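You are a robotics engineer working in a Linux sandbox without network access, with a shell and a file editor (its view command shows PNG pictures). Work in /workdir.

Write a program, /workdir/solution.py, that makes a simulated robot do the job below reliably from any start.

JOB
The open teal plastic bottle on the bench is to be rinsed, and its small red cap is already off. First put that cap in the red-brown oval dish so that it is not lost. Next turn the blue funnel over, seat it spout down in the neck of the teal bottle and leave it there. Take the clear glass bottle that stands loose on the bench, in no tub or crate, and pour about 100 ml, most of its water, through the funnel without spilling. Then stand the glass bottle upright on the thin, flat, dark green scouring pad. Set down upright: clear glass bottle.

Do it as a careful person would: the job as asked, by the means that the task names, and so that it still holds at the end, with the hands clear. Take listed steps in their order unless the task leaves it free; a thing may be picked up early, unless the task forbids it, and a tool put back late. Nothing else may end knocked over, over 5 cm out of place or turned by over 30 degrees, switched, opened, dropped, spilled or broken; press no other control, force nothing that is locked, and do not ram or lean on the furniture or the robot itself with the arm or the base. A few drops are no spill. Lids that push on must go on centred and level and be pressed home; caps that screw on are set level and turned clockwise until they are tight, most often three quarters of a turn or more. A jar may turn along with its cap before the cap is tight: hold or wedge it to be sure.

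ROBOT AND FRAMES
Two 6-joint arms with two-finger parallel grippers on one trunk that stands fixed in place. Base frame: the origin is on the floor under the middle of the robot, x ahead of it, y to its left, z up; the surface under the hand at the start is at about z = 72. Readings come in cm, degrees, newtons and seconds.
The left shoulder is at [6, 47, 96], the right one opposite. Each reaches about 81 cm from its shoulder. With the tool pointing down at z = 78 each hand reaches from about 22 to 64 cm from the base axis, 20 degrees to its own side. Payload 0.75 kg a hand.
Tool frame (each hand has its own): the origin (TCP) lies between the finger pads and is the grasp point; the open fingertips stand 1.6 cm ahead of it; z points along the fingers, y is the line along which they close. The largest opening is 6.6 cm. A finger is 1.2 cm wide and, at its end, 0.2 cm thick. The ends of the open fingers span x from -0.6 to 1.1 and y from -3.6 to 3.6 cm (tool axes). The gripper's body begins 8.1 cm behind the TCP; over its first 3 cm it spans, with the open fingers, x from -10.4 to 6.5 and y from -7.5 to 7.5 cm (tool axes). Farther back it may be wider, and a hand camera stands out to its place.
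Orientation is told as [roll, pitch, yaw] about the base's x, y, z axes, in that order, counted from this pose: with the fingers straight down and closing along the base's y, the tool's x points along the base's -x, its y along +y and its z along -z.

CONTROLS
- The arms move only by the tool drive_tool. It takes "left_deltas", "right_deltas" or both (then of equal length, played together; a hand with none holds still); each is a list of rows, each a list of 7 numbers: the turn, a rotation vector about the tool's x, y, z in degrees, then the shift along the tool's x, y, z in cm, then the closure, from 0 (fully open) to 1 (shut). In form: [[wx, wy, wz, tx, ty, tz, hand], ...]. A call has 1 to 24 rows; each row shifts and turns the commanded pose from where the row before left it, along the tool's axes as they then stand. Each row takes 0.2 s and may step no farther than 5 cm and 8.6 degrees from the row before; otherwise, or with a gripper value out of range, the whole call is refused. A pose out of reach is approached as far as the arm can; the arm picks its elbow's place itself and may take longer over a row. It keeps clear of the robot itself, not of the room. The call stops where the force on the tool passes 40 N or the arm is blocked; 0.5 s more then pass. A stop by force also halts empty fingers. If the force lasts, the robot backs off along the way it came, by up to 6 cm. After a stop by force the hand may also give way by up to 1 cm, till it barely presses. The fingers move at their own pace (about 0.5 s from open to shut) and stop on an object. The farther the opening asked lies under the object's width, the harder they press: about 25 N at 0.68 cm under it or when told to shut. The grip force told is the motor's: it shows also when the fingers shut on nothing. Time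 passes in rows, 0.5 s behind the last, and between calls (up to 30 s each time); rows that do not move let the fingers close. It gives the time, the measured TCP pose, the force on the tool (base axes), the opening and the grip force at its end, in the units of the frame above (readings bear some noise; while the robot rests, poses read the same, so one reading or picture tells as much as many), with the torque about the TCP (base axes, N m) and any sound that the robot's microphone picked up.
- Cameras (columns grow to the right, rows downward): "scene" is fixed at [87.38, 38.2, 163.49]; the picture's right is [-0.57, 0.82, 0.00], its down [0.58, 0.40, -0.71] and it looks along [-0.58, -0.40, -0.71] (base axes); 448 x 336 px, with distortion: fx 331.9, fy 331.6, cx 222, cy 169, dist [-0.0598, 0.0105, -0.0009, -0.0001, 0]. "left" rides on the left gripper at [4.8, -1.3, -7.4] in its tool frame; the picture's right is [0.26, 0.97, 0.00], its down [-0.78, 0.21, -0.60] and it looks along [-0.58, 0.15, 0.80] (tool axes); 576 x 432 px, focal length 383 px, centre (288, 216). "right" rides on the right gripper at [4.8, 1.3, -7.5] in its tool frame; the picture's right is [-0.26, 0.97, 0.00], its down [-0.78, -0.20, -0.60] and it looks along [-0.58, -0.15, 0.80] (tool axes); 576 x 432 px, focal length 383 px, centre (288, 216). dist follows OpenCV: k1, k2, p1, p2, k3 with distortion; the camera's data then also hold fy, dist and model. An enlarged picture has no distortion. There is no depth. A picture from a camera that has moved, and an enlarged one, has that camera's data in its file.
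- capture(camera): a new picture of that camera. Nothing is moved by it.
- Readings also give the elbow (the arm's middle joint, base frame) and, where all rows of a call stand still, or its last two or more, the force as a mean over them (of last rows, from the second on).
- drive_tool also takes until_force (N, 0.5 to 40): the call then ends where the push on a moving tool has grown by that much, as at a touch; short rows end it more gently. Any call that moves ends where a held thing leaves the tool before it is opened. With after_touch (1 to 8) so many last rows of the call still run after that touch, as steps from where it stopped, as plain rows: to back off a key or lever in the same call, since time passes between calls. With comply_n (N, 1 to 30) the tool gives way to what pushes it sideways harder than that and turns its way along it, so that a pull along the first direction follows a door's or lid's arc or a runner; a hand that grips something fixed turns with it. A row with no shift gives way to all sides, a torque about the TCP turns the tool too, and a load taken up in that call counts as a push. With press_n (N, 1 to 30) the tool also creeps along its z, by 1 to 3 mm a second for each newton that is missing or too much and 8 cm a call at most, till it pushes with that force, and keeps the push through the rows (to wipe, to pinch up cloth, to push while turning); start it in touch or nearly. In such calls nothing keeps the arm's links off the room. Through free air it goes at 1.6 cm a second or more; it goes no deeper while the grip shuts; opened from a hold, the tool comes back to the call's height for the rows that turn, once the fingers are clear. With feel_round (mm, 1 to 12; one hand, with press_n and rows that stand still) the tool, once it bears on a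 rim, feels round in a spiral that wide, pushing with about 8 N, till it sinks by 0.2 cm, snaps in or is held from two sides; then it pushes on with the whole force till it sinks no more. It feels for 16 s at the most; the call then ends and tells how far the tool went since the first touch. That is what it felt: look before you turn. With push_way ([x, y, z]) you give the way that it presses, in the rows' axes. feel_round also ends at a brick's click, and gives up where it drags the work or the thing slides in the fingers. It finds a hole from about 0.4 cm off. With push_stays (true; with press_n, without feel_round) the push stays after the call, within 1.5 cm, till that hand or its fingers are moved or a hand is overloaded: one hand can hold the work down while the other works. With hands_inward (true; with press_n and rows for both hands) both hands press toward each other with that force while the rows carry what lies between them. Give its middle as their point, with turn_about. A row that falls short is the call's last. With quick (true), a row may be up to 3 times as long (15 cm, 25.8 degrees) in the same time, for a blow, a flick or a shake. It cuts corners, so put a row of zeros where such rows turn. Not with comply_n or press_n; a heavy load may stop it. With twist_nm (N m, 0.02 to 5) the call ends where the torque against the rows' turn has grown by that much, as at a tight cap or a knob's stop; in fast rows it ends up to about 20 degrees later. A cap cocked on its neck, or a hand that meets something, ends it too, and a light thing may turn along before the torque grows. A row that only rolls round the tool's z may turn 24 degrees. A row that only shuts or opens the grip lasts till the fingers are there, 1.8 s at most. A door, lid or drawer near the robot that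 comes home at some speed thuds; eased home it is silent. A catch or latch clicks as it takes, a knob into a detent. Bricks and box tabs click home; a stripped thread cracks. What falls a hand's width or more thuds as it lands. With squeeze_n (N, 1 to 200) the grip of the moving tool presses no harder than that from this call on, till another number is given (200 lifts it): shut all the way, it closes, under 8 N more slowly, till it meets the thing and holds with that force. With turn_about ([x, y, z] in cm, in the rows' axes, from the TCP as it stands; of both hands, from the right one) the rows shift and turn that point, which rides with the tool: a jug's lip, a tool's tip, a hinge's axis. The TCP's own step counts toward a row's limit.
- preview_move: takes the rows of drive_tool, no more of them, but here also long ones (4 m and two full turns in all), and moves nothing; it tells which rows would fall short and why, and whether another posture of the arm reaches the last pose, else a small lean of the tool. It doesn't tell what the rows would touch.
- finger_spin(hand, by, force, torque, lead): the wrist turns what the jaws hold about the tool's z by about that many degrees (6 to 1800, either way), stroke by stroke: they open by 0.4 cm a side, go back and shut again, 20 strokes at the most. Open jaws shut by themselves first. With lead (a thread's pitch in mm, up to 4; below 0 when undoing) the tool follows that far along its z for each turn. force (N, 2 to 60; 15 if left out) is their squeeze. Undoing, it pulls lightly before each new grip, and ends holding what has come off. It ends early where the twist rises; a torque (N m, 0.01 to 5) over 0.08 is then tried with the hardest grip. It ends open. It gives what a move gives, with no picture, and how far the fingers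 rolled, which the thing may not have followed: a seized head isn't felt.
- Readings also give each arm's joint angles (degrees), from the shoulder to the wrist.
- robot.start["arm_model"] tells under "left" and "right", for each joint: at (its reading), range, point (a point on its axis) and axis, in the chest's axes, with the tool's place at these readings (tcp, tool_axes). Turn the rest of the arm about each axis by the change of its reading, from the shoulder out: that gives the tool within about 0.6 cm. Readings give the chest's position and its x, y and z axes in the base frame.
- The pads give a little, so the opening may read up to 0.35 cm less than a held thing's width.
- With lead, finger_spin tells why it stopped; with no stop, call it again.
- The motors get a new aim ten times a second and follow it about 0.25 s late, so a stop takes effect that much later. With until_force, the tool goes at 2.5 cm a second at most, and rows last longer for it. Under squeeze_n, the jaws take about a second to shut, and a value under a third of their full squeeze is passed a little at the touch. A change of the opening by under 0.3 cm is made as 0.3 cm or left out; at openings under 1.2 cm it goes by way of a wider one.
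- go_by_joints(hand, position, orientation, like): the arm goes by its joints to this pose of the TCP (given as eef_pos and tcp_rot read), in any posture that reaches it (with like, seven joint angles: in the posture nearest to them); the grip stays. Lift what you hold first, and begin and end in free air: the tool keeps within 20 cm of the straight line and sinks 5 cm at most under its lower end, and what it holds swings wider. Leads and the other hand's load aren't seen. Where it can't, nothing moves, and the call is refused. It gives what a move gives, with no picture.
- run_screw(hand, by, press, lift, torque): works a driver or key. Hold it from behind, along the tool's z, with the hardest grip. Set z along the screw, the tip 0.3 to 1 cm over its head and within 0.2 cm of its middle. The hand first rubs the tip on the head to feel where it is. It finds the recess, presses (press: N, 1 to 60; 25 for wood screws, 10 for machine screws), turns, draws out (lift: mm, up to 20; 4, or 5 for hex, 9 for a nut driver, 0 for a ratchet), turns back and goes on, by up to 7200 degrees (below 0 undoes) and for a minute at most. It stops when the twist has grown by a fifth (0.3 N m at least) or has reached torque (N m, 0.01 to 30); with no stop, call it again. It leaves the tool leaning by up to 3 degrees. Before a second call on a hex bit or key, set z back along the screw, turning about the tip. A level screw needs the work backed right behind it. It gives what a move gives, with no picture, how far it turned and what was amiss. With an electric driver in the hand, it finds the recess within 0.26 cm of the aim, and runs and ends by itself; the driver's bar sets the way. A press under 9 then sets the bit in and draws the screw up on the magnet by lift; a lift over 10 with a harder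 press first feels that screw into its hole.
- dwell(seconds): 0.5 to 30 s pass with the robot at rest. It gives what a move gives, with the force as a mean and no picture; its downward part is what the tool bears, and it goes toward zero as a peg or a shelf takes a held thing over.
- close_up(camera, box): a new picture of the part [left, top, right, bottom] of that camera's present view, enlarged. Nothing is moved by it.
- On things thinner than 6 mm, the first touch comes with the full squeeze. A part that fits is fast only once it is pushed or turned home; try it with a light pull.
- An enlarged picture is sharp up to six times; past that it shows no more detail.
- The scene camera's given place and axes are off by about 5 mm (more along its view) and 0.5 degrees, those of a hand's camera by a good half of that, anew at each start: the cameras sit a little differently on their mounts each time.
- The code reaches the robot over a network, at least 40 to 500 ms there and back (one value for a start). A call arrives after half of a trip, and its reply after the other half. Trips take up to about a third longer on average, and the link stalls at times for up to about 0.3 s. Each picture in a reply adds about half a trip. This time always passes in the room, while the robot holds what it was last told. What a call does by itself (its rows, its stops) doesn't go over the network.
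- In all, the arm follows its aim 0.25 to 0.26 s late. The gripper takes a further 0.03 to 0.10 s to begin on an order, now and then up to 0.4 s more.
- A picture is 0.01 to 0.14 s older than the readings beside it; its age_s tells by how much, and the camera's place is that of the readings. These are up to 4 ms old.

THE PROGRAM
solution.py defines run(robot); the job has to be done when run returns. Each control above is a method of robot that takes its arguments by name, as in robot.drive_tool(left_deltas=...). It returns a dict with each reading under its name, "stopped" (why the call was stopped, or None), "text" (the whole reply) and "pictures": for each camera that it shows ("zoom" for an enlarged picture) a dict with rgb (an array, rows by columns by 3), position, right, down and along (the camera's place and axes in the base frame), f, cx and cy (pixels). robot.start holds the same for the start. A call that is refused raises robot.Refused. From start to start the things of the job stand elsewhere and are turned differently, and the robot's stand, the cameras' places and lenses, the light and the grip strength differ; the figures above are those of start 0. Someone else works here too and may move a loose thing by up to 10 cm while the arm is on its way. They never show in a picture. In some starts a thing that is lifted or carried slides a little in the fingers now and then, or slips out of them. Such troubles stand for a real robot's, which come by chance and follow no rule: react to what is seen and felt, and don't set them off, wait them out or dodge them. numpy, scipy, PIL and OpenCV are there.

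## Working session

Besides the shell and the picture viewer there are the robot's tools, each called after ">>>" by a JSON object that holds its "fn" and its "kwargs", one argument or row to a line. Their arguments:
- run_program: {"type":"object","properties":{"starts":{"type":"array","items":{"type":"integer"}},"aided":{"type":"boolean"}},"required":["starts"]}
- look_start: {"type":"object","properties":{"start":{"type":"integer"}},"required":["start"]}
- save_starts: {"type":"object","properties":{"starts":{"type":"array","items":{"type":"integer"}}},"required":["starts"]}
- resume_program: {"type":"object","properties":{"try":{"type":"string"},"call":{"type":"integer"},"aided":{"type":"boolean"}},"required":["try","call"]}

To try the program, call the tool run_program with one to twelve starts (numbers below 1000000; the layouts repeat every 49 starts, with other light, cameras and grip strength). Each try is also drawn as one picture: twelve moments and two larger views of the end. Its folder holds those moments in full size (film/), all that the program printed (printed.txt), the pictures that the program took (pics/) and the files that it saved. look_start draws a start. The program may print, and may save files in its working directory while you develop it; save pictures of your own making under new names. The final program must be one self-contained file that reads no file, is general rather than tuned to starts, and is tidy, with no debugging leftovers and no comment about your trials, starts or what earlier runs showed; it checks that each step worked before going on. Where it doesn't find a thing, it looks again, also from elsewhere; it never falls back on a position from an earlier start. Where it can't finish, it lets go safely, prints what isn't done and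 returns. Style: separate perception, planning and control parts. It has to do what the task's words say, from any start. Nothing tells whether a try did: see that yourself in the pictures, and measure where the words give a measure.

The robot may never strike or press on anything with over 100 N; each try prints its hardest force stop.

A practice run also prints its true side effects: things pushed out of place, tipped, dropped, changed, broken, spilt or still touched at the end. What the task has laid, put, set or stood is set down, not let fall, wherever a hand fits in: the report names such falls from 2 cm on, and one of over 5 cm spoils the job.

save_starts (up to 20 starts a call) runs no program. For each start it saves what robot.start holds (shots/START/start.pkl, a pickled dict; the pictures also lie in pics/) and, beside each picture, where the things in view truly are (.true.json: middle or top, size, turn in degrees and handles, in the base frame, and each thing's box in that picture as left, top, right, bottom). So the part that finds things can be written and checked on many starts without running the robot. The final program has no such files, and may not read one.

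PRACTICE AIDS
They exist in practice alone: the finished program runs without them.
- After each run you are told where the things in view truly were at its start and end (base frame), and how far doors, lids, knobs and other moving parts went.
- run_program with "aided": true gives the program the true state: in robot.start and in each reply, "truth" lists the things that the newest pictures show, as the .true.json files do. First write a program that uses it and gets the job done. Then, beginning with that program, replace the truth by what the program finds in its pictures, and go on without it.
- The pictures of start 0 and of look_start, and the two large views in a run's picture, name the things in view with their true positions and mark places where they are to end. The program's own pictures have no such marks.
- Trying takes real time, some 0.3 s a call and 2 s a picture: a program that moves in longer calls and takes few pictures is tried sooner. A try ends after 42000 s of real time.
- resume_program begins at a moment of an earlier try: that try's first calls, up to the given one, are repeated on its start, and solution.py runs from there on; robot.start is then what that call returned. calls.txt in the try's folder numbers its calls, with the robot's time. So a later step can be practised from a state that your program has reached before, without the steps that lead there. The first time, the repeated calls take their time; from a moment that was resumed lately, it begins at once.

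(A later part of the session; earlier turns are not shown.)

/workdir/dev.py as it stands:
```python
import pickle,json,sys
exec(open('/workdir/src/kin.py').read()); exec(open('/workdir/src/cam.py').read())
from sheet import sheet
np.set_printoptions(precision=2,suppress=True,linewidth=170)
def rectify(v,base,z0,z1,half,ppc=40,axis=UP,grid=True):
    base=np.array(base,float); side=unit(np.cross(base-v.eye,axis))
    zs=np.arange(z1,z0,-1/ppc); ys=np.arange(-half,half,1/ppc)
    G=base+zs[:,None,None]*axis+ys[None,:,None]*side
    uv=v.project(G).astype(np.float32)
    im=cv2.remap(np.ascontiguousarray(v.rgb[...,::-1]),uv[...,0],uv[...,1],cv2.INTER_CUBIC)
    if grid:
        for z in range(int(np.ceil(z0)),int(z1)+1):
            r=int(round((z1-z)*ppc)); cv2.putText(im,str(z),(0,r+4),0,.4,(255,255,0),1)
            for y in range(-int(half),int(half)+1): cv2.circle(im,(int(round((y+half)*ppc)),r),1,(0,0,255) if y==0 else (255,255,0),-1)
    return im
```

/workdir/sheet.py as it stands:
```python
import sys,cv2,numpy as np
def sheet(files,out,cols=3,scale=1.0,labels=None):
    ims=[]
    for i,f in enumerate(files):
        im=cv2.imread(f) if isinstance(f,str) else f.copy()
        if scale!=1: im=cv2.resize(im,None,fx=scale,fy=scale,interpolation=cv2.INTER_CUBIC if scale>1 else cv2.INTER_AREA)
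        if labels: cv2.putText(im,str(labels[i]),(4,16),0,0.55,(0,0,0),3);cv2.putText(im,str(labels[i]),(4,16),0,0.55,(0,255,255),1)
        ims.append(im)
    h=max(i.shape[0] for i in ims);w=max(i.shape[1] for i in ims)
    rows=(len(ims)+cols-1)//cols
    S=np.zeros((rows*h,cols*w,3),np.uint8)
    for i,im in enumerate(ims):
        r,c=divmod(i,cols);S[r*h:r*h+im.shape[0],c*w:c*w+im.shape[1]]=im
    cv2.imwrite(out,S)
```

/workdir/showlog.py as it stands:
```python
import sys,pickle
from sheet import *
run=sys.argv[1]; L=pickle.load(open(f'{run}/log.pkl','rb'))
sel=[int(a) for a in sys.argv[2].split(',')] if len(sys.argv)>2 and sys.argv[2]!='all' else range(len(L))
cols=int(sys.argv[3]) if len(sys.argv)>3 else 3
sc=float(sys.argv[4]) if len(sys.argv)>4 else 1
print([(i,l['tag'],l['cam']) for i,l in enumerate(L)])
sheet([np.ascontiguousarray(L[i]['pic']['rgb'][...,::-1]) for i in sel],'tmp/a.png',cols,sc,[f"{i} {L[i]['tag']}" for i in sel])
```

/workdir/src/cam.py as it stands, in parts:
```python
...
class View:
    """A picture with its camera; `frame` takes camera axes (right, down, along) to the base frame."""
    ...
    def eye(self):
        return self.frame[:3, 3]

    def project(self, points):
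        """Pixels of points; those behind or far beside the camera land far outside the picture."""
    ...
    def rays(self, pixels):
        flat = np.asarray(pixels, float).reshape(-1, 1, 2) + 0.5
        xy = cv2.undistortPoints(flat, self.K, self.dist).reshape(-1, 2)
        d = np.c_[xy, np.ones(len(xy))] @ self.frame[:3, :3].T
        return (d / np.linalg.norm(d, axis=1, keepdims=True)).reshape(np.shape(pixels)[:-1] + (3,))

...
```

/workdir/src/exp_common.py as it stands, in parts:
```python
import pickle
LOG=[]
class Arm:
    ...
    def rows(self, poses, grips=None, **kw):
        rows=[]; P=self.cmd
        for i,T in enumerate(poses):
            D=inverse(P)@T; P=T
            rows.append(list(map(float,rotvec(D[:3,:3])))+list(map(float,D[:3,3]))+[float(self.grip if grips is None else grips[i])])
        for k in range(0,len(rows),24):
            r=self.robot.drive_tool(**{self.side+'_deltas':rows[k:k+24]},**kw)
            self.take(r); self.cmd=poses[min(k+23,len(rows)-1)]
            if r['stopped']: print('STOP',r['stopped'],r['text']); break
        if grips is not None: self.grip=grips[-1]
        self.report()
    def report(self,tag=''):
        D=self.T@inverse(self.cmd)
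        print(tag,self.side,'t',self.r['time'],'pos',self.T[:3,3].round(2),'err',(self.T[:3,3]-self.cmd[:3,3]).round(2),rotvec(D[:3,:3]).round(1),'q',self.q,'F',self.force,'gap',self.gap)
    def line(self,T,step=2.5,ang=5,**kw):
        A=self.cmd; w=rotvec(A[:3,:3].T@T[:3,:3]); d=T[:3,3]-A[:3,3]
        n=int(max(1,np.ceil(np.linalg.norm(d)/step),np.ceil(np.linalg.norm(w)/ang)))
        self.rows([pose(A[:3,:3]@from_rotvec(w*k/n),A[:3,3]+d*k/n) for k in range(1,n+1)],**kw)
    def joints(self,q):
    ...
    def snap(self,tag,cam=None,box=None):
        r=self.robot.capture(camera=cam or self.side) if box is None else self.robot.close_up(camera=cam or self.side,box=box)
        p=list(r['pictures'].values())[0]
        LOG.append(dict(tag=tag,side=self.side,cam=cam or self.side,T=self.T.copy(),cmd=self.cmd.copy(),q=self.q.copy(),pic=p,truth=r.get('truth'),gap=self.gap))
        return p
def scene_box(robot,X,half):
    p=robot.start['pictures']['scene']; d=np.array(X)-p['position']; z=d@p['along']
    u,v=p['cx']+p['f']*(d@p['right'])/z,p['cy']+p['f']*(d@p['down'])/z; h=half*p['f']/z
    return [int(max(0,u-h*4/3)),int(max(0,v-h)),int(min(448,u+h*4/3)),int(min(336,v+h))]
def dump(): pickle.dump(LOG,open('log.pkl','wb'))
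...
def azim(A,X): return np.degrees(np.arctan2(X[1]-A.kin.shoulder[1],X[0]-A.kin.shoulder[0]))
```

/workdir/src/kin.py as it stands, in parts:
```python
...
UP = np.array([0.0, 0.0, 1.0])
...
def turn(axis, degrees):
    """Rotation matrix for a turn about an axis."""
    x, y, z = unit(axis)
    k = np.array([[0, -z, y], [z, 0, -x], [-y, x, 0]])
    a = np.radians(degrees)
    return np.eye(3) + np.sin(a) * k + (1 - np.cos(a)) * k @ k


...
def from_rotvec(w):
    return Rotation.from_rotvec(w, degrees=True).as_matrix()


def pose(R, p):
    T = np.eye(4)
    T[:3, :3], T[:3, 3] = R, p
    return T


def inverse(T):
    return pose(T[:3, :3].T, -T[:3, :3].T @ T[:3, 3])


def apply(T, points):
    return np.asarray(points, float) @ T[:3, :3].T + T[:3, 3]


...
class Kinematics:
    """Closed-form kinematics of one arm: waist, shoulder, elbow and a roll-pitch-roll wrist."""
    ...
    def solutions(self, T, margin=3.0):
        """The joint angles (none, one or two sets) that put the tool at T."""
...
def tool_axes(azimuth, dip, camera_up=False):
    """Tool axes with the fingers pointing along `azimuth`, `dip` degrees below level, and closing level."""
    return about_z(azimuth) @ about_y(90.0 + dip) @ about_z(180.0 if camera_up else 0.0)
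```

View /workdir/tmp/a.png

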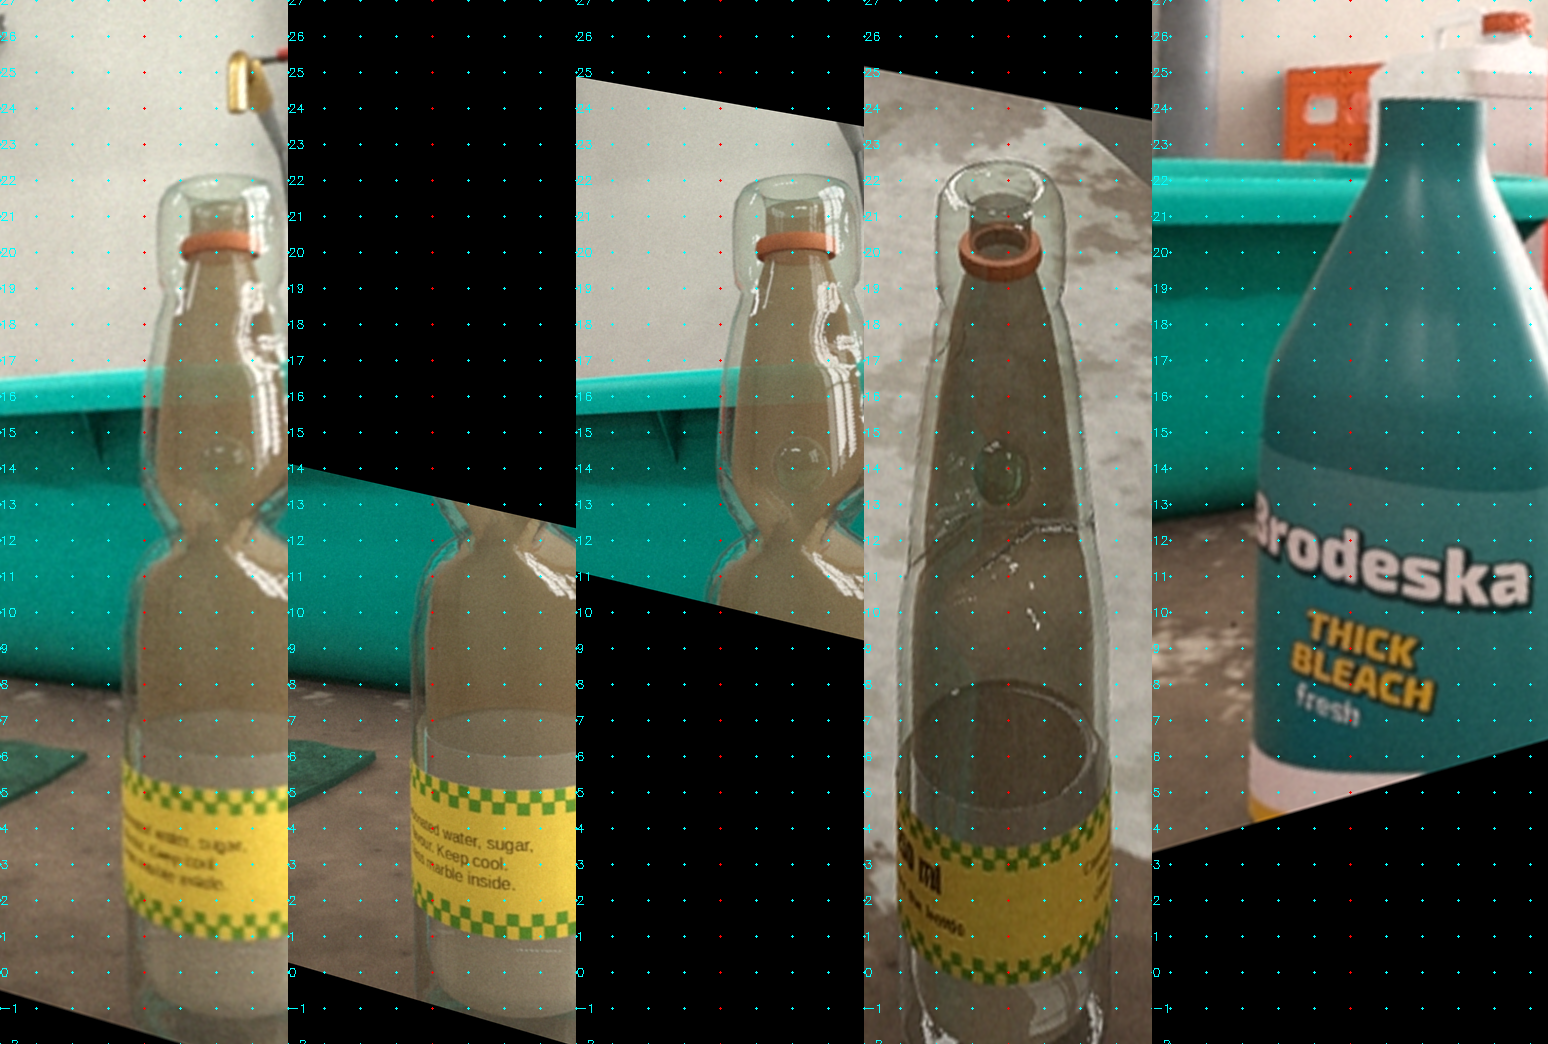

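```bash
cd /workdir
cat > src/fit0.py <<'E'
from scipy.optimize import least_squares
from scipy import ndimage
def hsv_of(view):
    h,s,v=np.moveaxis(cv2.cvtColor(cv2.GaussianBlur(view.rgb,(0,0),0.7),cv2.COLOR_RGB2HSV_FULL).astype(np.float32),-1,0)
    return h*360/256,s,v
def label_mask(view):
    h,s,v=hsv_of(view)
    m=((h>42)&(h<125)&(s>125)&(v>45)).astype(np.uint8)
    return cv2.morphologyEx(m,cv2.MORPH_CLOSE,np.ones((5,5),np.uint8))
def outline(view,m):
    cs,_=cv2.findContours(m,cv2.RETR_EXTERNAL,cv2.CHAIN_APPROX_NONE)
    c=max(cs,key=cv2.contourArea)[:,0].astype(float)
    ok=(c[:,0]>2)&(c[:,1]>2)&(c[:,0]<view.width-3)&(c[:,1]<view.height-3)
    return c[ok]
def band_dist(T,eye,rays,r=2.8,h0=2.9,h1=6.8):
    o=apply(inverse(T),eye); d=rays@T[:3,:3]
    k=np.hypot(d[:,0],d[:,1]); t=-(d[:,:2]@o[:2])/k**2
    rho=np.linalg.norm(o[:2]+t[:,None]*d[:,:2],axis=1)
    th=t-np.sqrt(np.maximum(r*r-rho**2,0))/k
    h=o[2]+th*d[:,2]
    return np.maximum(rho-r,np.maximum(h-h1,h0-h)*k)/th
def fit_label(view,T0,tilt=4.0):
    c=outline(view,label_mask(view)); c=c[::max(1,len(c)//300)]; rays=view.rays(c)
    mk=lambda x: pose(T0[:3,:3]@from_rotvec([x[3],x[4],0]),T0[:3,3]+x[:3])@pose(np.eye(3),[0,0,0])
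    f=lambda x: np.r_[band_dist(mk(x),view.eye,rays)*view.f+0.5,x[:3]/3,x[3:]/tilt]
    x=np.zeros(5)
    for sc in (20,5,1): x=least_squares(f,x,loss='cauchy' if sc<20 else 'soft_l1',f_scale=sc).x
    e=f(x)[:-5]
    return mk(x),np.mean(np.abs(e)<1.5),np.median(np.abs(e))
E
cat > src/e3.py <<'E'
def servo(A,T,n=2):
    for i in range(n):
        C=pose(T[:3,:3]@A.T[:3,:3].T@A.cmd[:3,:3],A.cmd[:3,3]+T[:3,3]-A.T[:3,3])
        A.line(C)
def run(robot):
    tr={t['name']:np.array(t['centre']) for t in robot.start['truth']}
    R=Arm(robot,'right')
    g=tr['dirty bottle'].copy(); g[2]=72
    az=azim(R,g)+25; Rg=tool_axes(az,20,True)
    sols=R.kin.solutions(pose(Rg,g+[0,0,22]-9*Rg[:,2])); print(sols)
    R.line(pose(R.cmd[:3,:3],[32,-40,116]))
    R.joints(sols[0])
    B=pose(np.eye(3),g)
    for back,up in ((9,12),(7,10.5),(3.5,10.5)):
        if back==9: R.line(pose(Rg,g+[0,0,up]-back*Rg[:,2]))
        else: servo(R,pose(Rg,B[:3,3]+B[:3,2]*up-back*Rg[:,2]))
        B,a,b=fit_label(View(R.snap('pre')),B); print('fit',B[:3,3].round(2),B[:3,2].round(3),a,b,'in tool',apply(inverse(R.T)@B,[0,0,10.5]).round(2))
    servo(R,pose(Rg,B[:3,3]+B[:3,2]*10.5+0.7*Rg[:,2]))
    B,a,b=fit_label(View(R.snap('at')),B); print('fit',B[:3,3].round(2),B[:3,2].round(3),a,b,'in tool',apply(inverse(R.T)@B,[0,0,10.5]).round(2))
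    R.rows([R.cmd],[1.0]); print(R.r['text'])
    R.snap('shut'); R.snap('shut','scene',scene_box(robot,g+[0,0,11],14))
    H=inverse(R.T)@B
    R.line(pose(R.cmd[:3,:3],R.cmd[:3,3]+[0,0,18]))
    B,a,b=fit_label(View(R.snap('up')),R.T@H); print('fit',B[:3,3].round(2),B[:3,2].round(3),a,b,'in tool',apply(inverse(R.T)@B,[0,0,10.5]).round(2))
    ax=np.array([np.cos(np.radians(az)),np.sin(np.radians(az)),0]); P=R.cmd[:3,3].copy(); R0=R.cmd[:3,:3].copy()
    for tilt in (45,70,76,80,84,88,92):
        T=pose(turn(ax,-tilt)@R0,P); print(tilt,R.kin.solutions(T))
        R.line(T,ang=3)
        R.snap(f't{tilt}'); R.snap(f't{tilt}','scene',scene_box(robot,P-[0,0,2],13))
        r=robot.dwell(seconds=3); print([l for l in r['text'].split('\n') if not l.startswith(('left','right','chest'))])
    R.snap('late');R.snap('late','scene',scene_box(robot,P-[0,0,2],13))
    R.line(pose(R0,P))
    R.snap('back');R.snap('back','scene',scene_box(robot,P-[0,0,2],13))
    dump()
E
cat src/kin.py src/cam.py src/exp_common.py src/fit0.py src/e3.py > solution.py
python3 - <<'E'
from dev import *
exec(open('src/fit0.py').read())
L=pickle.load(open('runs/007_start16/log.pkl','rb'))
for i in (0,2,3):
    B,a,b=fit_label(View(L[i]['pic']),pose(np.eye(3),[50.5,-32.2,72])); print(B[:3,3],B[:3,2],a,b)
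d=pickle.load(open('shots/16/start.pkl','rb')); K=Kinematics(d['arm_model']['right'],np.array(d['chest position']))
g=np.array([50.5,-32.2,72]); az=18.4+25; Rg=tool_axes(az,20,True); ax=np.array([np.cos(np.radians(az)),np.sin(np.radians(az)),0])
print(K.solutions(pose(Rg,g+[0,0,22]-9*Rg[:,2])),K.solutions(pose(Rg,g+[0,0,10.5]-9*Rg[:,2])),K.solutions(pose(Rg,g+[0,0,10.5])))
for t in (0,30,60,90,100,-30,-90): print(t,K.solutions(pose(turn(ax,-t)@Rg,g+[0,0,28.5])))
E
```

```text
[ 50.57 -31.89  71.32] [0.05 0.02 1.  ] 0.6736111111111112 0.9689498824305902
[ 50.79 -34.41  72.29] [-0.15 -0.05  0.99] 0.7116788321167883 0.8247640872677635
[ 50.51 -34.8   72.41] [-0.16  0.02  0.99] 0.4689075630252101 1.7135904383299025
[array([ -8.97,  -1.92, 139.89, 104.83,  50.35,  43.53]), array([  -8.97,   -1.92,  139.89,  -75.17,  -50.35, -136.47])] [array([ -8.97,  22.83, 141.89, 121.9 ,  61.24,  13.77]), array([  -8.97,   22.83,  141.89,  -58.1 ,  -61.24, -166.23])] [array([  3.53,  33.34, 128.26, 133.74,  56.49,  14.04]), array([   3.53,   33.34,  128.26,  -46.26,  -56.49, -165.96])]
0 [array([  3.53,   2.45, 125.37, 105.94,  38.79,  53.93]), array([   3.53,    2.45,  125.37,  -74.06,  -38.79, -126.07])]
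30 [array([  8.74,   0.3 , 130.39, 131.05,  31.47,   5.21])]
60 [array([ 13.03,   1.97, 134.84, 159.37,  38.55, -47.35]), array([ 13.03,   1.97, 134.84, -20.63, -38.55, 132.65])]
90 [array([ 14.7 ,   7.36, 137.39, 169.39,  55.21, -83.9 ]), array([ 14.7 ,   7.36, 137.39, -10.61, -55.21,  96.1 ])]
100 [array([ 14.51,   9.71, 137.64, 169.54,  61.21, -93.78]), array([ 14.51,   9.71, 137.64, -10.46, -61.21,  86.22])]
-30 [array([ -0.99,   7.24, 121.09,  98.02,  51.93,  85.99]), array([ -0.99,   7.24, 121.09, -81.98, -51.93, -94.01])]
-90 [array([ -4.91,  18.78, 118.38, 106.25,  75.45, 130.76]), array([ -4.91,  18.78, 118.38, -73.75, -75.45, -49.24])]
```

```bash
cd /workdir; python3 - <<'E'
from dev import *
exec(open('src/fit0.py').read())
L=pickle.load(open('runs/007_start16/log.pkl','rb'))
ims=[]
for i,j in ((2,2),(3,4),(0,0)):
    v=View(L[i]['pic']); w=View(L[j]['pic'])
    h,s,val=hsv_of(w); m=((h<25)&(h>8)&(s>135)&(val>70)).astype(np.uint8)
    n,lab,st,cen=cv2.connectedComponentsWithStats(m)
    exp=w.project(np.array([50.5,-32.2-(2 if i else 0),92.3])); k=1+np.argmin(np.linalg.norm(cen[1:]-exp,axis=1)+1000*(st[1:,4]<30)); ring=st[k,:2]+(st[k,2:4]-1)/2
    c=outline(v,label_mask(v)); rays=v.rays(c)
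    mk=lambda x: pose(from_rotvec([x[3],x[4],0]),np.array([50.5,-32.2,72])+x[:3])
    f=lambda x: np.r_[band_dist(mk(x),v.eye,rays,*x[5:])*v.f+0.5,10*(w.project(apply(mk(x),[0,0,21.05]))-ring),x[:3]/1,x[3:5]/3,(x[6]+x[7]-9.7)*100]
    x=np.r_[np.zeros(5),2.8,2.9,6.8]; x[1]=-2 if i else 0
    for sc in (20,5,1): x=least_squares(f,x,loss='cauchy' if sc<20 else 'soft_l1',f_scale=sc).x
    print(x,np.median(np.abs(f(x))))
    im=np.ascontiguousarray(v.rgb[...,::-1]); e=f(x)[:len(c)]
    for p,a in zip(c.astype(int),e): im[p[1],p[0]]=(255,0,0) if abs(a)<1.5 else (0,0,255)
    ims.append(rectify(v,mk(x)[:3,3],-2,24,4,30,mk(x)[:3,2]))
    if i==3: ims.append(rectify(w,mk(x)[:3,3],-2,24,4,30,mk(x)[:3,2])); keep=im
S=np.hstack(ims); K=np.zeros((S.shape[0],576,3),np.uint8);K[:432]=keep
cv2.imwrite('tmp/a.png',np.hstack([S,K]))
E
```

```text
[ 0.67 -2.41 -0.69 -1.86  1.74  2.99  3.05  6.65] 0.3564944835603341
[ 0.81 -2.32 -0.75 -1.17  1.69  3.    3.03  6.67] 0.35379902328569646
[-2.01 -3.51 -4.64  4.43 -1.96  3.02  3.01  6.69] 0.4817728004202675
```

View /workdir/tmp/a.png

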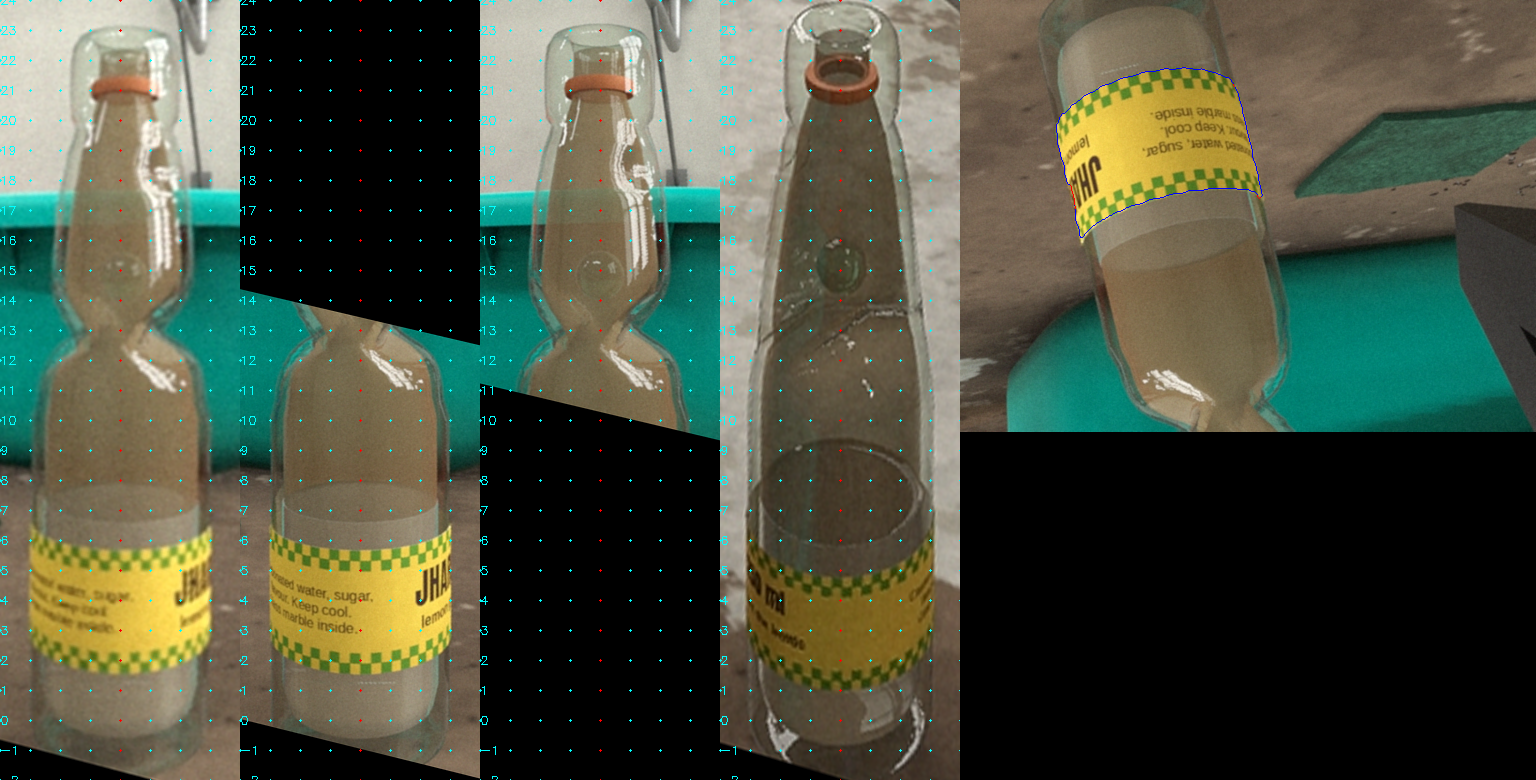

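```bash
cd /workdir; sed -i 's/r=2.8,h0=2.9,h1=6.8/r=2.95,h0=3.1,h1=6.66/' src/fit0.py; cat src/kin.py src/cam.py src/exp_common.py src/fit0.py src/e3.py > solution.py
```

```text
(no output)
```

>>> {"fn": "run_program", "kwargs": {
  "starts": [16],
  "aided": true
}}

```text
start 16: the program ran to its end; ended at 63 s after 51 calls; force stops 0; side effects: loose bottle is still touched; picture: runs/008_start16/film.png
truly, at the start (base frame, cm): lid middle [37.0, 5.0, 73.4], turned -90.0 degrees; soap dish middle [32.0, 19.5, 73.5], turned 15.0 degrees; funnel middle [55.2, 22.7, 78.2], turned -68.0 degrees; thick bleach bottle middle [51.7, 3.0, 85.1], turned -157.0 degrees; dirty bottle middle [50.5, -32.2, 83.4], turned 0.0 degrees; scouring pad middle [66.1, -13.7, 72.3], its own corners [[62.5, -6.5, 72.3], [60.7, -18.9, 72.3], [69.4, -20.7, 72.5], [71.1, -8.3, 72.3]], 100% lying open
truly, at the end (base frame, cm): lid middle [37.0, 5.0, 73.4], turned -90.0 degrees; soap dish middle [32.0, 19.5, 73.5], turned 15.0 degrees; funnel middle [55.2, 22.7, 78.2], turned -68.0 degrees; thick bleach bottle middle [51.7, 3.0, 85.1], turned -157.0 degrees; dirty bottle middle [49.3, -33.9, 83.5], turned 5.0 degrees; scouring pad middle [66.1, -13.7, 72.3], its own corners [[62.5, -6.5, 72.3], [60.7, -18.9, 72.3], [69.4, -20.7, 72.5], [71.1, -8.3, 72.3]], 100% lying open; clean bottle middle [64.6, -54.7, 84.2], turned 128.0 degrees; clean bottle middle [62.5, -61.6, 84.2], turned 9.0 degrees; clean bottle middle [71.3, -56.9, 84.2], turned 156.0 degrees; marble opener middle [53.5, -62.0, 72.9], turned -131.0 degrees; clean bottle middle [69.2, -63.5, 84.2], turned 32.0 degrees; clean bottle middle [78.0, -58.8, 84.2], turned 169.0 degrees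; clean bottle middle [76.1, -65.4, 84.2], turned -12.0 degrees
3.8 pos [ 51.96 -32.82  92.19] err [-0.61  0.17 -8.7 ] [ 1.2  4.8 -0.2] q [  9.5  15.  132.2 151.4  42.2 -28.3] F [ 7.7  0.1 -1.2] gap 3.2
['time: 27.5']
70 [array([ 11.77657174,   5.53123466, 132.0198066 , 161.7905054 ,
        42.35059708, -59.51110291]), array([ 11.77657174,   5.53123466, 132.0198066 , -18.2094946 ,
       -42.35059708, 120.48889709])]
 right t 30.0 pos [ 52.08 -32.83  92.33] err [-0.49  0.16 -8.56] [ 2.3  4.6 -0.1] q [ 12.1  18.7 134.5 164.9  54.2 -61. ] F [ 5.2 -0.3  3.3] gap 3.2
['time: 33.8']
76 [array([ 12.11462118,   6.52394245, 132.58861731, 164.07630914,
        45.65208282, -67.06548669]), array([ 12.11462118,   6.52394245, 132.58861731, -15.92369086,
       -45.65208282, 112.93451331])]
 right t 35.0 pos [ 52.04 -32.87  92.48] err [-0.53  0.12 -8.41] [ 2.2  4.7 -0.1] q [ 12.5  19.5 134.9 166.5  56.9 -67.8] F [ 6.  -0.4  2.9] gap 3.2
['time: 38.7']
80 [array([ 12.27140168,   7.25468222, 132.90732453, 165.20964668,
        47.94596418, -71.78267424]), array([ 12.27140168,   7.25468222, 132.90732453, -14.79035332,
       -47.94596418, 108.21732576])]
 right t 39.7 pos [ 51.97 -32.88  92.45] err [-0.6   0.11 -8.44] [2.1 4.9 0.1] q [ 12.5  20.3 135.1 167.1  59.2 -72. ] F [ 2.8 -0.5  3.8] gap 3.2
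['time: 43.5']
84 [array([ 12.3717032 ,   8.03499111, 133.17519804, 166.06175907,
        50.28884623, -76.2818986 ]), array([ 12.3717032 ,   8.03499111, 133.17519804, -13.93824093,
       -50.28884623, 103.7181014 ])]
 right t 44.6 pos [ 51.94 -32.84  92.23] err [-0.63  0.15 -8.66] [2.4 4.8 0.3] q [ 12.5  21.8 135.2 167.4  62.2 -75.9] F [ 0.1 -0.3  0.6] gap 3.2
['time: 48.4']
88 [array([ 12.41467606,   8.85951153, 133.3904901 , 166.65745352,
        52.66110193, -80.59313874]), array([ 12.41467606,   8.85951153, 133.3904901 , -13.34254648,
       -52.66110193,  99.40686126])]
 right t 49.4 pos [ 51.89 -32.86  92.16] err [-0.68  0.13 -8.73] [2.3 4.9 0.1] q [ 12.8  22.7 135.3 168.3  64.5 -80.3] F [-1.6 -0.8  3.2] gap 3.2
['time: 53.2']
92 [array([ 12.39995546,   9.72244042, 133.5517798 , 167.01919104,
        55.04472471, -84.74388356]), array([ 12.39995546,   9.72244042, 133.5517798 , -12.98080896,
       -55.04472471,  95.25611644])]
 right t 54.1 pos [ 51.86 -32.78  92.28] err [-0.71  0.21 -8.61] [2.3 5.  0.3] q [ 12.9  23.4 135.3 168.6  66.5 -84.3] F [0.6 0.3 3.8] gap 3.2
['time: 57.9']
 right t 62.5 pos [ 51.69 -32.84  92.58] err [-0.88  0.15 -8.31] [-0.4  2.9  0.4] q [  2.3  14.9 125.7 114.9  42.8  39.7] F [-12.6   1.3   2.3] gap 3.01
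```

```bash
cd /workdir; grep -v -e '^right_' -e '^left_' -e '^chest' runs/008_start16/printed.txt | head -32 | cut -c1-220; python3 showlog.py runs/008_start16 0,2,3,4,5,6,8,19,20,24,23 4 0.75
```

```text
[array([ -8.96989373,  -1.92479892, 139.89396936, 104.8458417 ,
        50.33860371,  43.52849109]), array([  -8.96989373,   -1.92479892,  139.89396936,  -75.1541583 ,
        -50.33860371, -136.47150891])]
 right t 3.0 pos [ 32.14 -39.93 115.6 ] err [ 0.14  0.07 -0.4 ] [0.7 1.  0.1] q [ 14.8 -13.3  85.8   0.5 108.8  14.8] F [13.3  3.6 12.3] gap 6.59
joints to [ -9.   -1.9 139.9 104.8  50.3  43.5]
 right t 8.4 pos [ 44.25 -37.7   97.73] err [-0.1   0.31  0.65] [ 0.4 -1.   1. ] q [ -8.9  -2.5 139.7 104.4  51.3  43.6] F [ 3.1 -0.2  5.2] gap 6.59
 right t 10.0 pos [ 44.44 -37.86  87.47] err [0.09 0.15 0.39] [ 0.7 -0.2  0.1] q [ -8.9  18.9 142.1 120.2  60.   17.7] F [ 2.7 -2.5  6.1] gap 6.59
fit [ 52.17 -33.22  73.48] [-0.048 -0.025  0.999] 0.9047619047619048 0.40340982433352307 in tool [-0.55  1.82  8.95]
 right t 11.2 pos [ 46.46 -37.72  86.17] err [-0.34  0.42  0.2 ] [1.  0.1 0.4] q [ -7.8  23.  137.6 120.7  59.   18. ] F [-11.4  -0.5   6.1] gap 6.59
 right t 12.0 pos [ 46.89 -38.01  86.28] err [-0.33  0.41  0.13] [1.1 0.2 0.5] q [ -8.2  23.  136.9 120.2  58.6  18.5] F [-11.4   2.5   4.2] gap 6.59
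fit [ 52.23 -33.05  73.2 ] [-0.037 -0.016  0.999] 0.9038461538461539 0.3940123669396747 in tool [-0.08 -0.06  7.37]
 right t 13.1 pos [ 49.51 -35.72  84.95] err [-0.28  0.16  0.19] [1.1 0.5 0.1] q [ -2.9  27.5 131.6 125.7  56.3  18.3] F [-11.7  -0.9   7.3] gap 6.59
 right t 13.9 pos [ 49.68 -35.51  84.91] err [-0.06  0.12  0.21] [ 0.9  0.3 -0.3] q [ -2.4  27.8 131.3 126.6  56.3  17.3] F [-1.2 -0.6  5.5] gap 6.59
fit [ 52.14 -33.02  72.99] [-0.041 -0.013  0.999] 0.8875739644970414 0.41369903728431034 in tool [-0.28 -0.35  3.39]
 right t 15.1 pos [ 51.86 -32.54  83.38] err [-0.39  0.29  0.35] [0.8 0.2 0.1] q [  2.6  32.6 125.6 130.7  54.5  17.2] F [-11.8  -2.2   5.5] gap 6.59
 right t 15.8 pos [ 52.17 -32.52  83.26] err [-0.4   0.47  0.37] [0.8 0.2 0.3] q [  2.7  33.  124.9 130.7  54.3  17.7] F [-12.6  -1.    8. ] gap 6.59
fit [ 51.96 -32.98  72.91] [-0.039 -0.014  0.999] 0.95 0.33227212552440477 in tool [-0.17  0.01 -0.87]
 right t 17.5 pos [ 52.31 -32.66  83.28] err [-0.26  0.33  0.39] [ 1.1  0.6 -0.2] q [  2.6  33.1 124.7 130.9  54.1  18.2] F [-6.8 -0.6  4.5] gap 5.34
time: 17.5
right joints allow a turn about the tool's z of: [150.0, -190.0]
STOP stopped in row 6 (right hand): the held thing left the tool; the commanded pose is now the measured one time: 19.8
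right joints allow a turn about the tool's z of: [130.0, -210.0]
stopped in row 6 (right hand): the held thing left the tool; the commanded pose is now the measured one
 right t 19.8 pos [ 51.89 -32.73  92.5 ] err [-0.68  0.26 -8.39] [0.3 3.5 0.6] q [  2.3  15.4 125.2 114.4  43.   40.9] F [-1.5 -0.2 -0.4] gap 3.3
fit [ 50.15 -33.85  76.02] [0.055 0.077 0.996] 0.6979166666666666 0.8276686956821918 in tool [-5.98 -0.38  1.36]
45 [array([  9.20896247,   2.96688706, 128.66640674, 143.28653216,
        32.25078155, -20.08577632]), array([  9.20896247,   2.96688706, 128.66640674, -36.71346784,
       -32.25078155, 159.91422368])]
 right t 23.8 pos [ 51.96 -32.82  92.19] err [-0.61  0.17 -8.7 ] [ 1.2  4.8 -0.2] q [  9.5  15.  132.2 151.4  42.2 -28.3] F [ 7.7  0.1 -1.2] gap 3.2
['time: 27.5']
70 [array([ 11.77657174,   5.53123466, 132.0198066 , 161.7905054 ,
        42.35059708, -59.51110291]), array([ 11.77657174,   5.53123466, 132.0198066 , -18.2094946 ,
[(0, 'pre', 'right'), (1, 'pre', 'right'), (2, 'pre', 'right'), (3, 'at', 'right'), (4, 'shut', 'right'), (5, 'shut', 'scene'), (6, 'up', 'right'), (7, 't45', 'right'), (8, 't45', 'scene'), (9, 't70', 'right'), (10, 't70', 'scene'), (11, 't76', 'right'), (12, 't76', 'scene'), (13, 't80', 'right'), (14, 't80', 'scene'), (15, 't84', 'right'), (16, 't84', 'scene'), (17, 't88', 'right'), (18, 't88', 'scene'), (19, 't92', 'right'), (20, 't92', 'scene'), (21, 'late', 'right'), (22, 'late', 'scene'), (23, 'back', 'right'), (24, 'back', 'scene')]
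```

View /workdir/tmp/a.png

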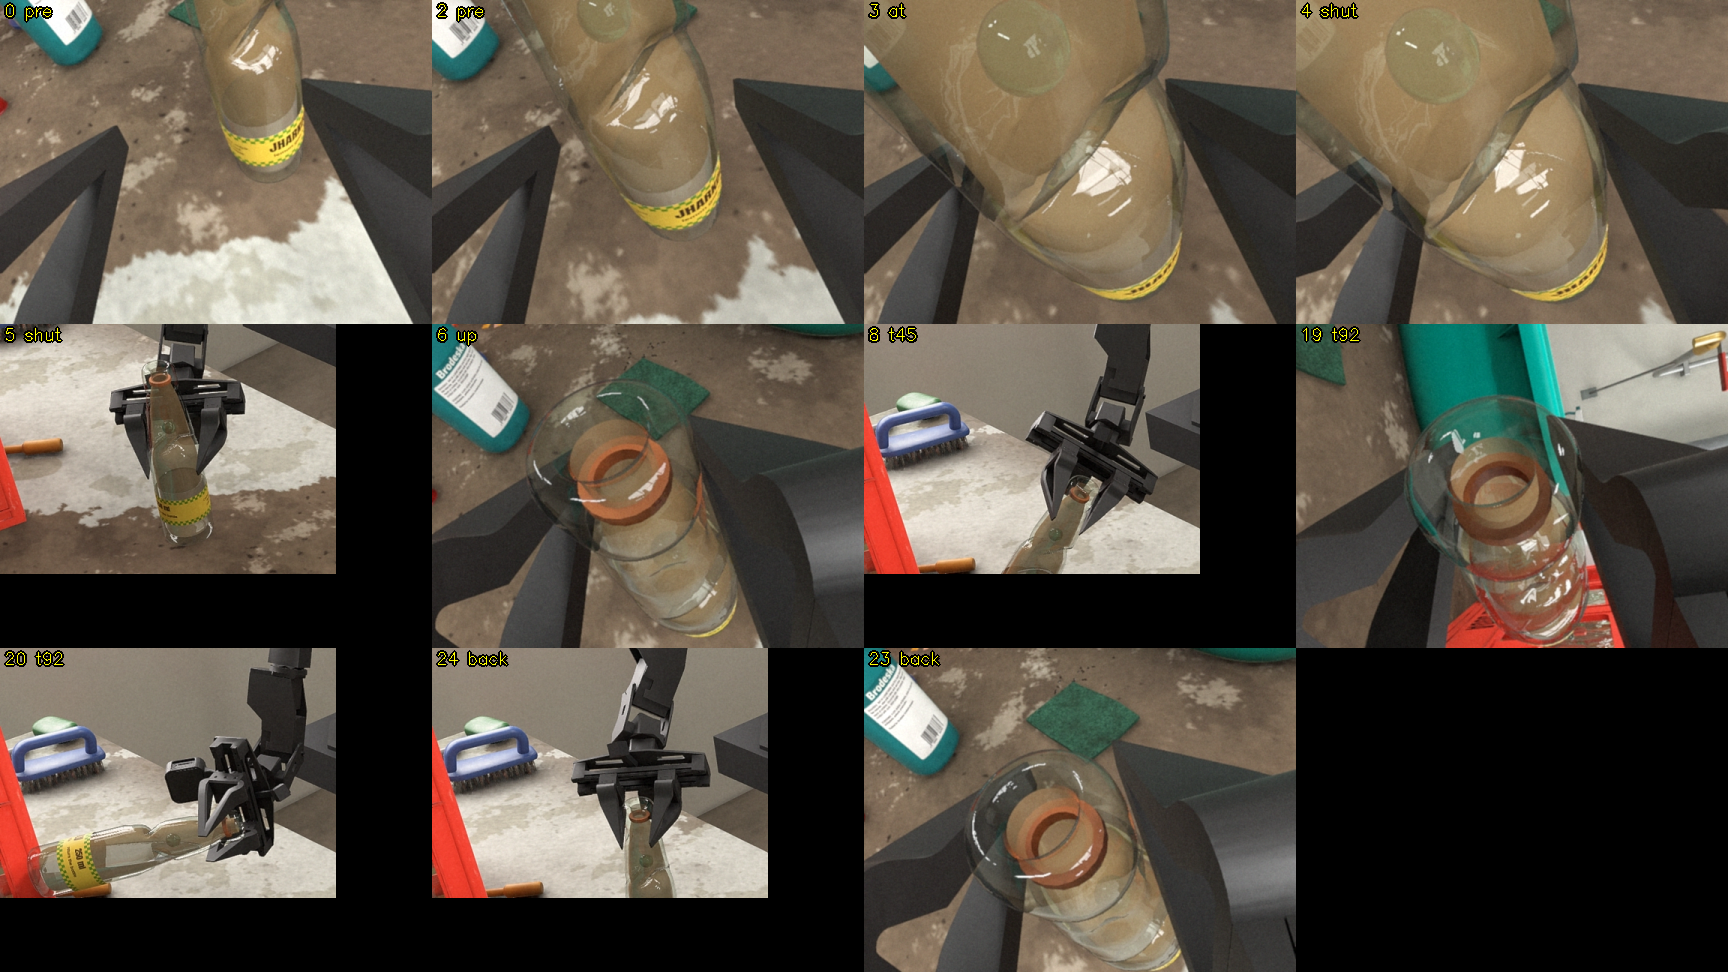

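```bash
cd /workdir; grep -e 'right_gripper_force' runs/008_start16/printed.txt
python3 - <<'E'
s=open('src/exp_common.py').read()
s=s.replace("if r['stopped']: print('STOP',r['stopped'],r['text']); break","if r['stopped']: print('STOP',r['stopped']); self.cmd=self.T.copy(); break")
s=s.replace("'gap',self.gap)","'gap',self.gap,self.r[self.side+'_gripper_force'],[l for l in self.r['text'].split('\\n') if not l.startswith(('left','right','chest','time'))])")
s=s.replace("import pickle","import pickle\nnp.set_printoptions(precision=2,suppress=True,linewidth=200)")
s+='''
def servo(A,T,n=2):
    for i in range(n):
        C=pose(T[:3,:3]@A.T[:3,:3].T@A.cmd[:3,:3],A.cmd[:3,3]+T[:3,3]-A.T[:3,3])
        A.line(C)
'''
open('src/exp_common.py','w').write(s)
E
cat > src/e3.py <<'E'
def run(robot):
    tr={t['name']:np.array(t['centre']) for t in robot.start['truth']}
    R=Arm(robot,'right'); HG=8.5
    g=tr['dirty bottle'].copy(); g[2]=72
    az=azim(R,g)+10; Rg=tool_axes(az,20); ax=np.array([np.cos(np.radians(az)),np.sin(np.radians(az)),0])
    R.line(pose(R.cmd[:3,:3],[32,-40,116]))
    R.joints(min(R.kin.solutions(pose(Rg,g+[0,0,22]-10*ax)),key=lambda q:abs(q[3])))
    B=pose(np.eye(3),g)
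    def look(tag,B):
        B,a,b=fit_label(View(R.snap(tag)),B); print('fit',B[:3,3],B[:3,2].round(3),round(a,2),round(b,2),'in tool',apply(inverse(R.T)@B,[0,0,HG]),(inverse(R.T)@B)[:3,2]); return B
    for back,up in ((10,HG),(7,HG),(4,HG)):
        if back==10: R.line(pose(Rg,g+[0,0,up]-back*ax))
        else: servo(R,pose(Rg,B[:3,3]+B[:3,2]*up-back*ax))
        B=look('pre',B)
    servo(R,pose(Rg,B[:3,3]+B[:3,2]*HG+0.7*ax))
    B=look('at',B)
    R.rows([R.cmd],[1.0]); R.rows([R.cmd]*3)
    B=look('shut',B); R.snap('shut','scene',scene_box(robot,g+[0,0,11],14))
    H=inverse(R.T)@B
    for k in (3,5,10):
        R.line(pose(R.cmd[:3,:3],R.cmd[:3,3]+[0,0,k]),step=0.7)
        look('up',R.T@H)
    P=R.cmd[:3,3].copy(); R0=R.cmd[:3,:3].copy()
    for tilt in (45,70,76,80,84,88,92):
        T=pose(turn(ax,-tilt)@R0,P); print(tilt)
        R.line(T,ang=3)
        R.snap(f't{tilt}'); R.snap(f't{tilt}','scene',scene_box(robot,P-[0,0,2]+4*np.cross(UP,ax),13))
        R.rows([R.cmd]*12)
    R.snap('late');R.snap('late','scene',scene_box(robot,P-[0,0,2],13))
    R.line(pose(R0,P))
    look('back',R.T@H);R.snap('back','scene',scene_box(robot,P-[0,0,2],13))
    dump()
E
cat src/kin.py src/cam.py src/exp_common.py src/fit0.py src/e3.py > solution.py
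```

```text
right_gripper_force: 23.8
right_gripper_force: 23.6
```

>>> {"fn": "run_program", "kwargs": {
  "starts": [16],
  "aided": true
}}

```text
start 16: the program ran to its end; ended at 65 s after 56 calls; force stops 0; side effects: spilled 52 ml or g; loose bottle is still touched; something was spilt; picture: runs/009_start16/film.png
truly, at the start (base frame, cm): lid middle [37.0, 5.0, 73.4], turned -90.0 degrees; soap dish middle [32.0, 19.5, 73.5], turned 15.0 degrees; funnel middle [55.2, 22.7, 78.2], turned -68.0 degrees; thick bleach bottle middle [51.7, 3.0, 85.1], turned -157.0 degrees; dirty bottle middle [50.5, -32.2, 83.4], turned 0.0 degrees; scouring pad middle [66.1, -13.7, 72.3], its own corners [[62.5, -6.5, 72.3], [60.7, -18.9, 72.3], [69.4, -20.7, 72.5], [71.1, -8.3, 72.3]], 100% lying open
truly, at the end (base frame, cm): lid middle [37.0, 5.0, 73.4], turned -90.0 degrees; soap dish middle [32.0, 19.5, 73.5], turned 15.0 degrees; funnel middle [55.2, 22.7, 78.2], turned -68.0 degrees; thick bleach bottle middle [51.7, 3.0, 85.1], turned -157.0 degrees; dirty bottle middle [50.5, -33.1, 98.9], turned -1.0 degrees; scouring pad middle [66.1, -13.7, 72.3], its own corners [[62.5, -6.5, 72.3], [60.7, -18.9, 72.3], [69.4, -20.7, 72.5], [71.1, -8.3, 72.3]], 100% lying open; clean bottle middle [64.6, -54.7, 84.2], turned 128.0 degrees; clean bottle middle [62.5, -61.6, 84.2], turned 9.0 degrees; clean bottle middle [71.3, -56.9, 84.2], turned 156.0 degrees; marble opener middle [53.5, -62.0, 72.9], turned -131.0 degrees; clean bottle middle [69.2, -63.5, 84.2], turned 32.0 degrees; clean bottle middle [78.0, -58.8, 84.2], turned 169.0 degrees; clean bottle middle [76.1, -65.4, 84.2], turned -12.0 degrees
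 -0.12 -0.06] [-0.94  0.01 -0.33]
45
 right t 30.2 pos [ 53.   -33.96  97.77] err [ 0.06  0.09 -0.57] [ 0.5  1.8 -0.1] q [ 16.5   6.6 131.3   4.5 -33.1 -49.7] F [ 7.1  0.8 -0.3] gap 5.28 23.5 []
 right t 33.4 pos [ 52.95 -33.96  97.74] err [ 0.01  0.09 -0.6 ] [ 0.5  1.6 -0.2] q [ 16.5   6.6 131.5   4.5 -33.4 -49.8] F [ 4.5  0.6 -0.5] gap 5.28 23.9 []
70
 right t 35.7 pos [ 52.96 -33.88  98.27] err [ 0.02  0.17 -0.07] [ 0.8  1.1 -0.1] q [ 19.5   9.7 133.   13.4 -46.4 -79.2] F [ 4.2 -0.7  3.6] gap 5.28 24.3 []
 right t 38.9 pos [ 52.93 -33.92  98.15] err [-0.01  0.13 -0.19] [ 0.6  1.2 -0.1] q [ 19.6   9.8 133.1  13.5 -46.5 -79.2] F [1.2 0.3 2.2] gap 5.28 23.7 []
76
 right t 40.2 pos [ 53.04 -33.95  98.26] err [ 0.1   0.1  -0.08] [ 0.6  1.2 -0.1] q [ 19.8  10.9 133.2  14.  -49.6 -85.1] F [ 2.7 -0.8  2.7] gap 5.28 23.9 []
 right t 43.4 pos [ 52.98 -33.87  98.18] err [ 0.04  0.18 -0.16] [ 0.6  1.1 -0. ] q [ 20.   11.  133.3  14.1 -50.  -85.1] F [2.1 0.  2.4] gap 5.28 24.2 []
80
 right t 44.4 pos [ 53.03 -33.95  98.24] err [ 0.09  0.1  -0.1 ] [ 1.   1.1 -0.2] q [ 20.   11.8 133.4  14.1 -52.3 -88.3] F [2.9 0.4 3. ] gap 5.28 23.3 []
 right t 47.5 pos [ 53.   -33.96  98.13] err [ 0.06  0.09 -0.21] [ 0.9  1.2 -0.2] q [ 20.1  11.9 133.5  14.1 -52.4 -88.3] F [ 0.4 -0.1  2. ] gap 5.28 23.9 []
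84
 right t 48.5 pos [ 53.06 -34.    98.2 ] err [ 0.12  0.05 -0.14] [ 0.6  1.1 -0.3] q [ 20.1  12.7 133.5  14.2 -54.6 -92.2] F [2.5 0.4 3. ] gap 5.28 23.9 []
 right t 51.7 pos [ 53.   -33.98  98.08] err [ 0.06  0.07 -0.26] [ 0.5  1.2 -0.2] q [ 20.2  12.8 133.6  14.2 -54.7 -92.3] F [1.7 1.1 3. ] gap 5.28 23.7 []
88
 right t 52.7 pos [ 53.02 -33.84  98.17] err [ 0.08  0.21 -0.17] [1.1 1.1 0.2] q [ 20.2  13.6 133.7  13.4 -56.9 -95. ] F [4.5 2.7 4.1] gap 5.28 23.7 []
 right t 55.8 pos [ 52.97 -33.84  98.08] err [ 0.03  0.21 -0.26] [0.8 1.2 0.3] q [ 20.1  13.6 133.8  13.2 -57.  -95. ] F [1.3 1.9 2. ] gap 5.28 24.0 []
92
 right t 56.8 pos [ 52.97 -33.95  98.18] err [ 0.03  0.1  -0.16] [ 0.6  1.1 -0.1] q [ 20.2  14.4 133.8  13.3 -59.2 -98.9] F [4.3 2.  3.8] gap 5.28 23.7 []
 right t 60.0 pos [ 52.96 -33.93  98.14] err [ 0.02  0.12 -0.2 ] [ 0.5  1.1 -0.1] q [ 20.2  14.4 133.9  13.3 -59.3 -99. ] F [ 0.4 -0.3  2.4] gap 5.28 23.8 []
 right t 64.6 pos [ 52.45 -34.08  96.19] err [-0.49 -0.03 -2.15] [-0.2  3.2  0. ] q [  7.9   6.6 128.7 -42.8 -28.3  31.5] F [ -2.4  -0.6 -12.1] gap 5.28 24.0 []
fit [ 52.   -34.4   87.56] [0.04 0.02 1.  ] 0.49 1.94 in tool [ 0.18 -0.06 -0.08] [-0.94  0.01 -0.34]
```

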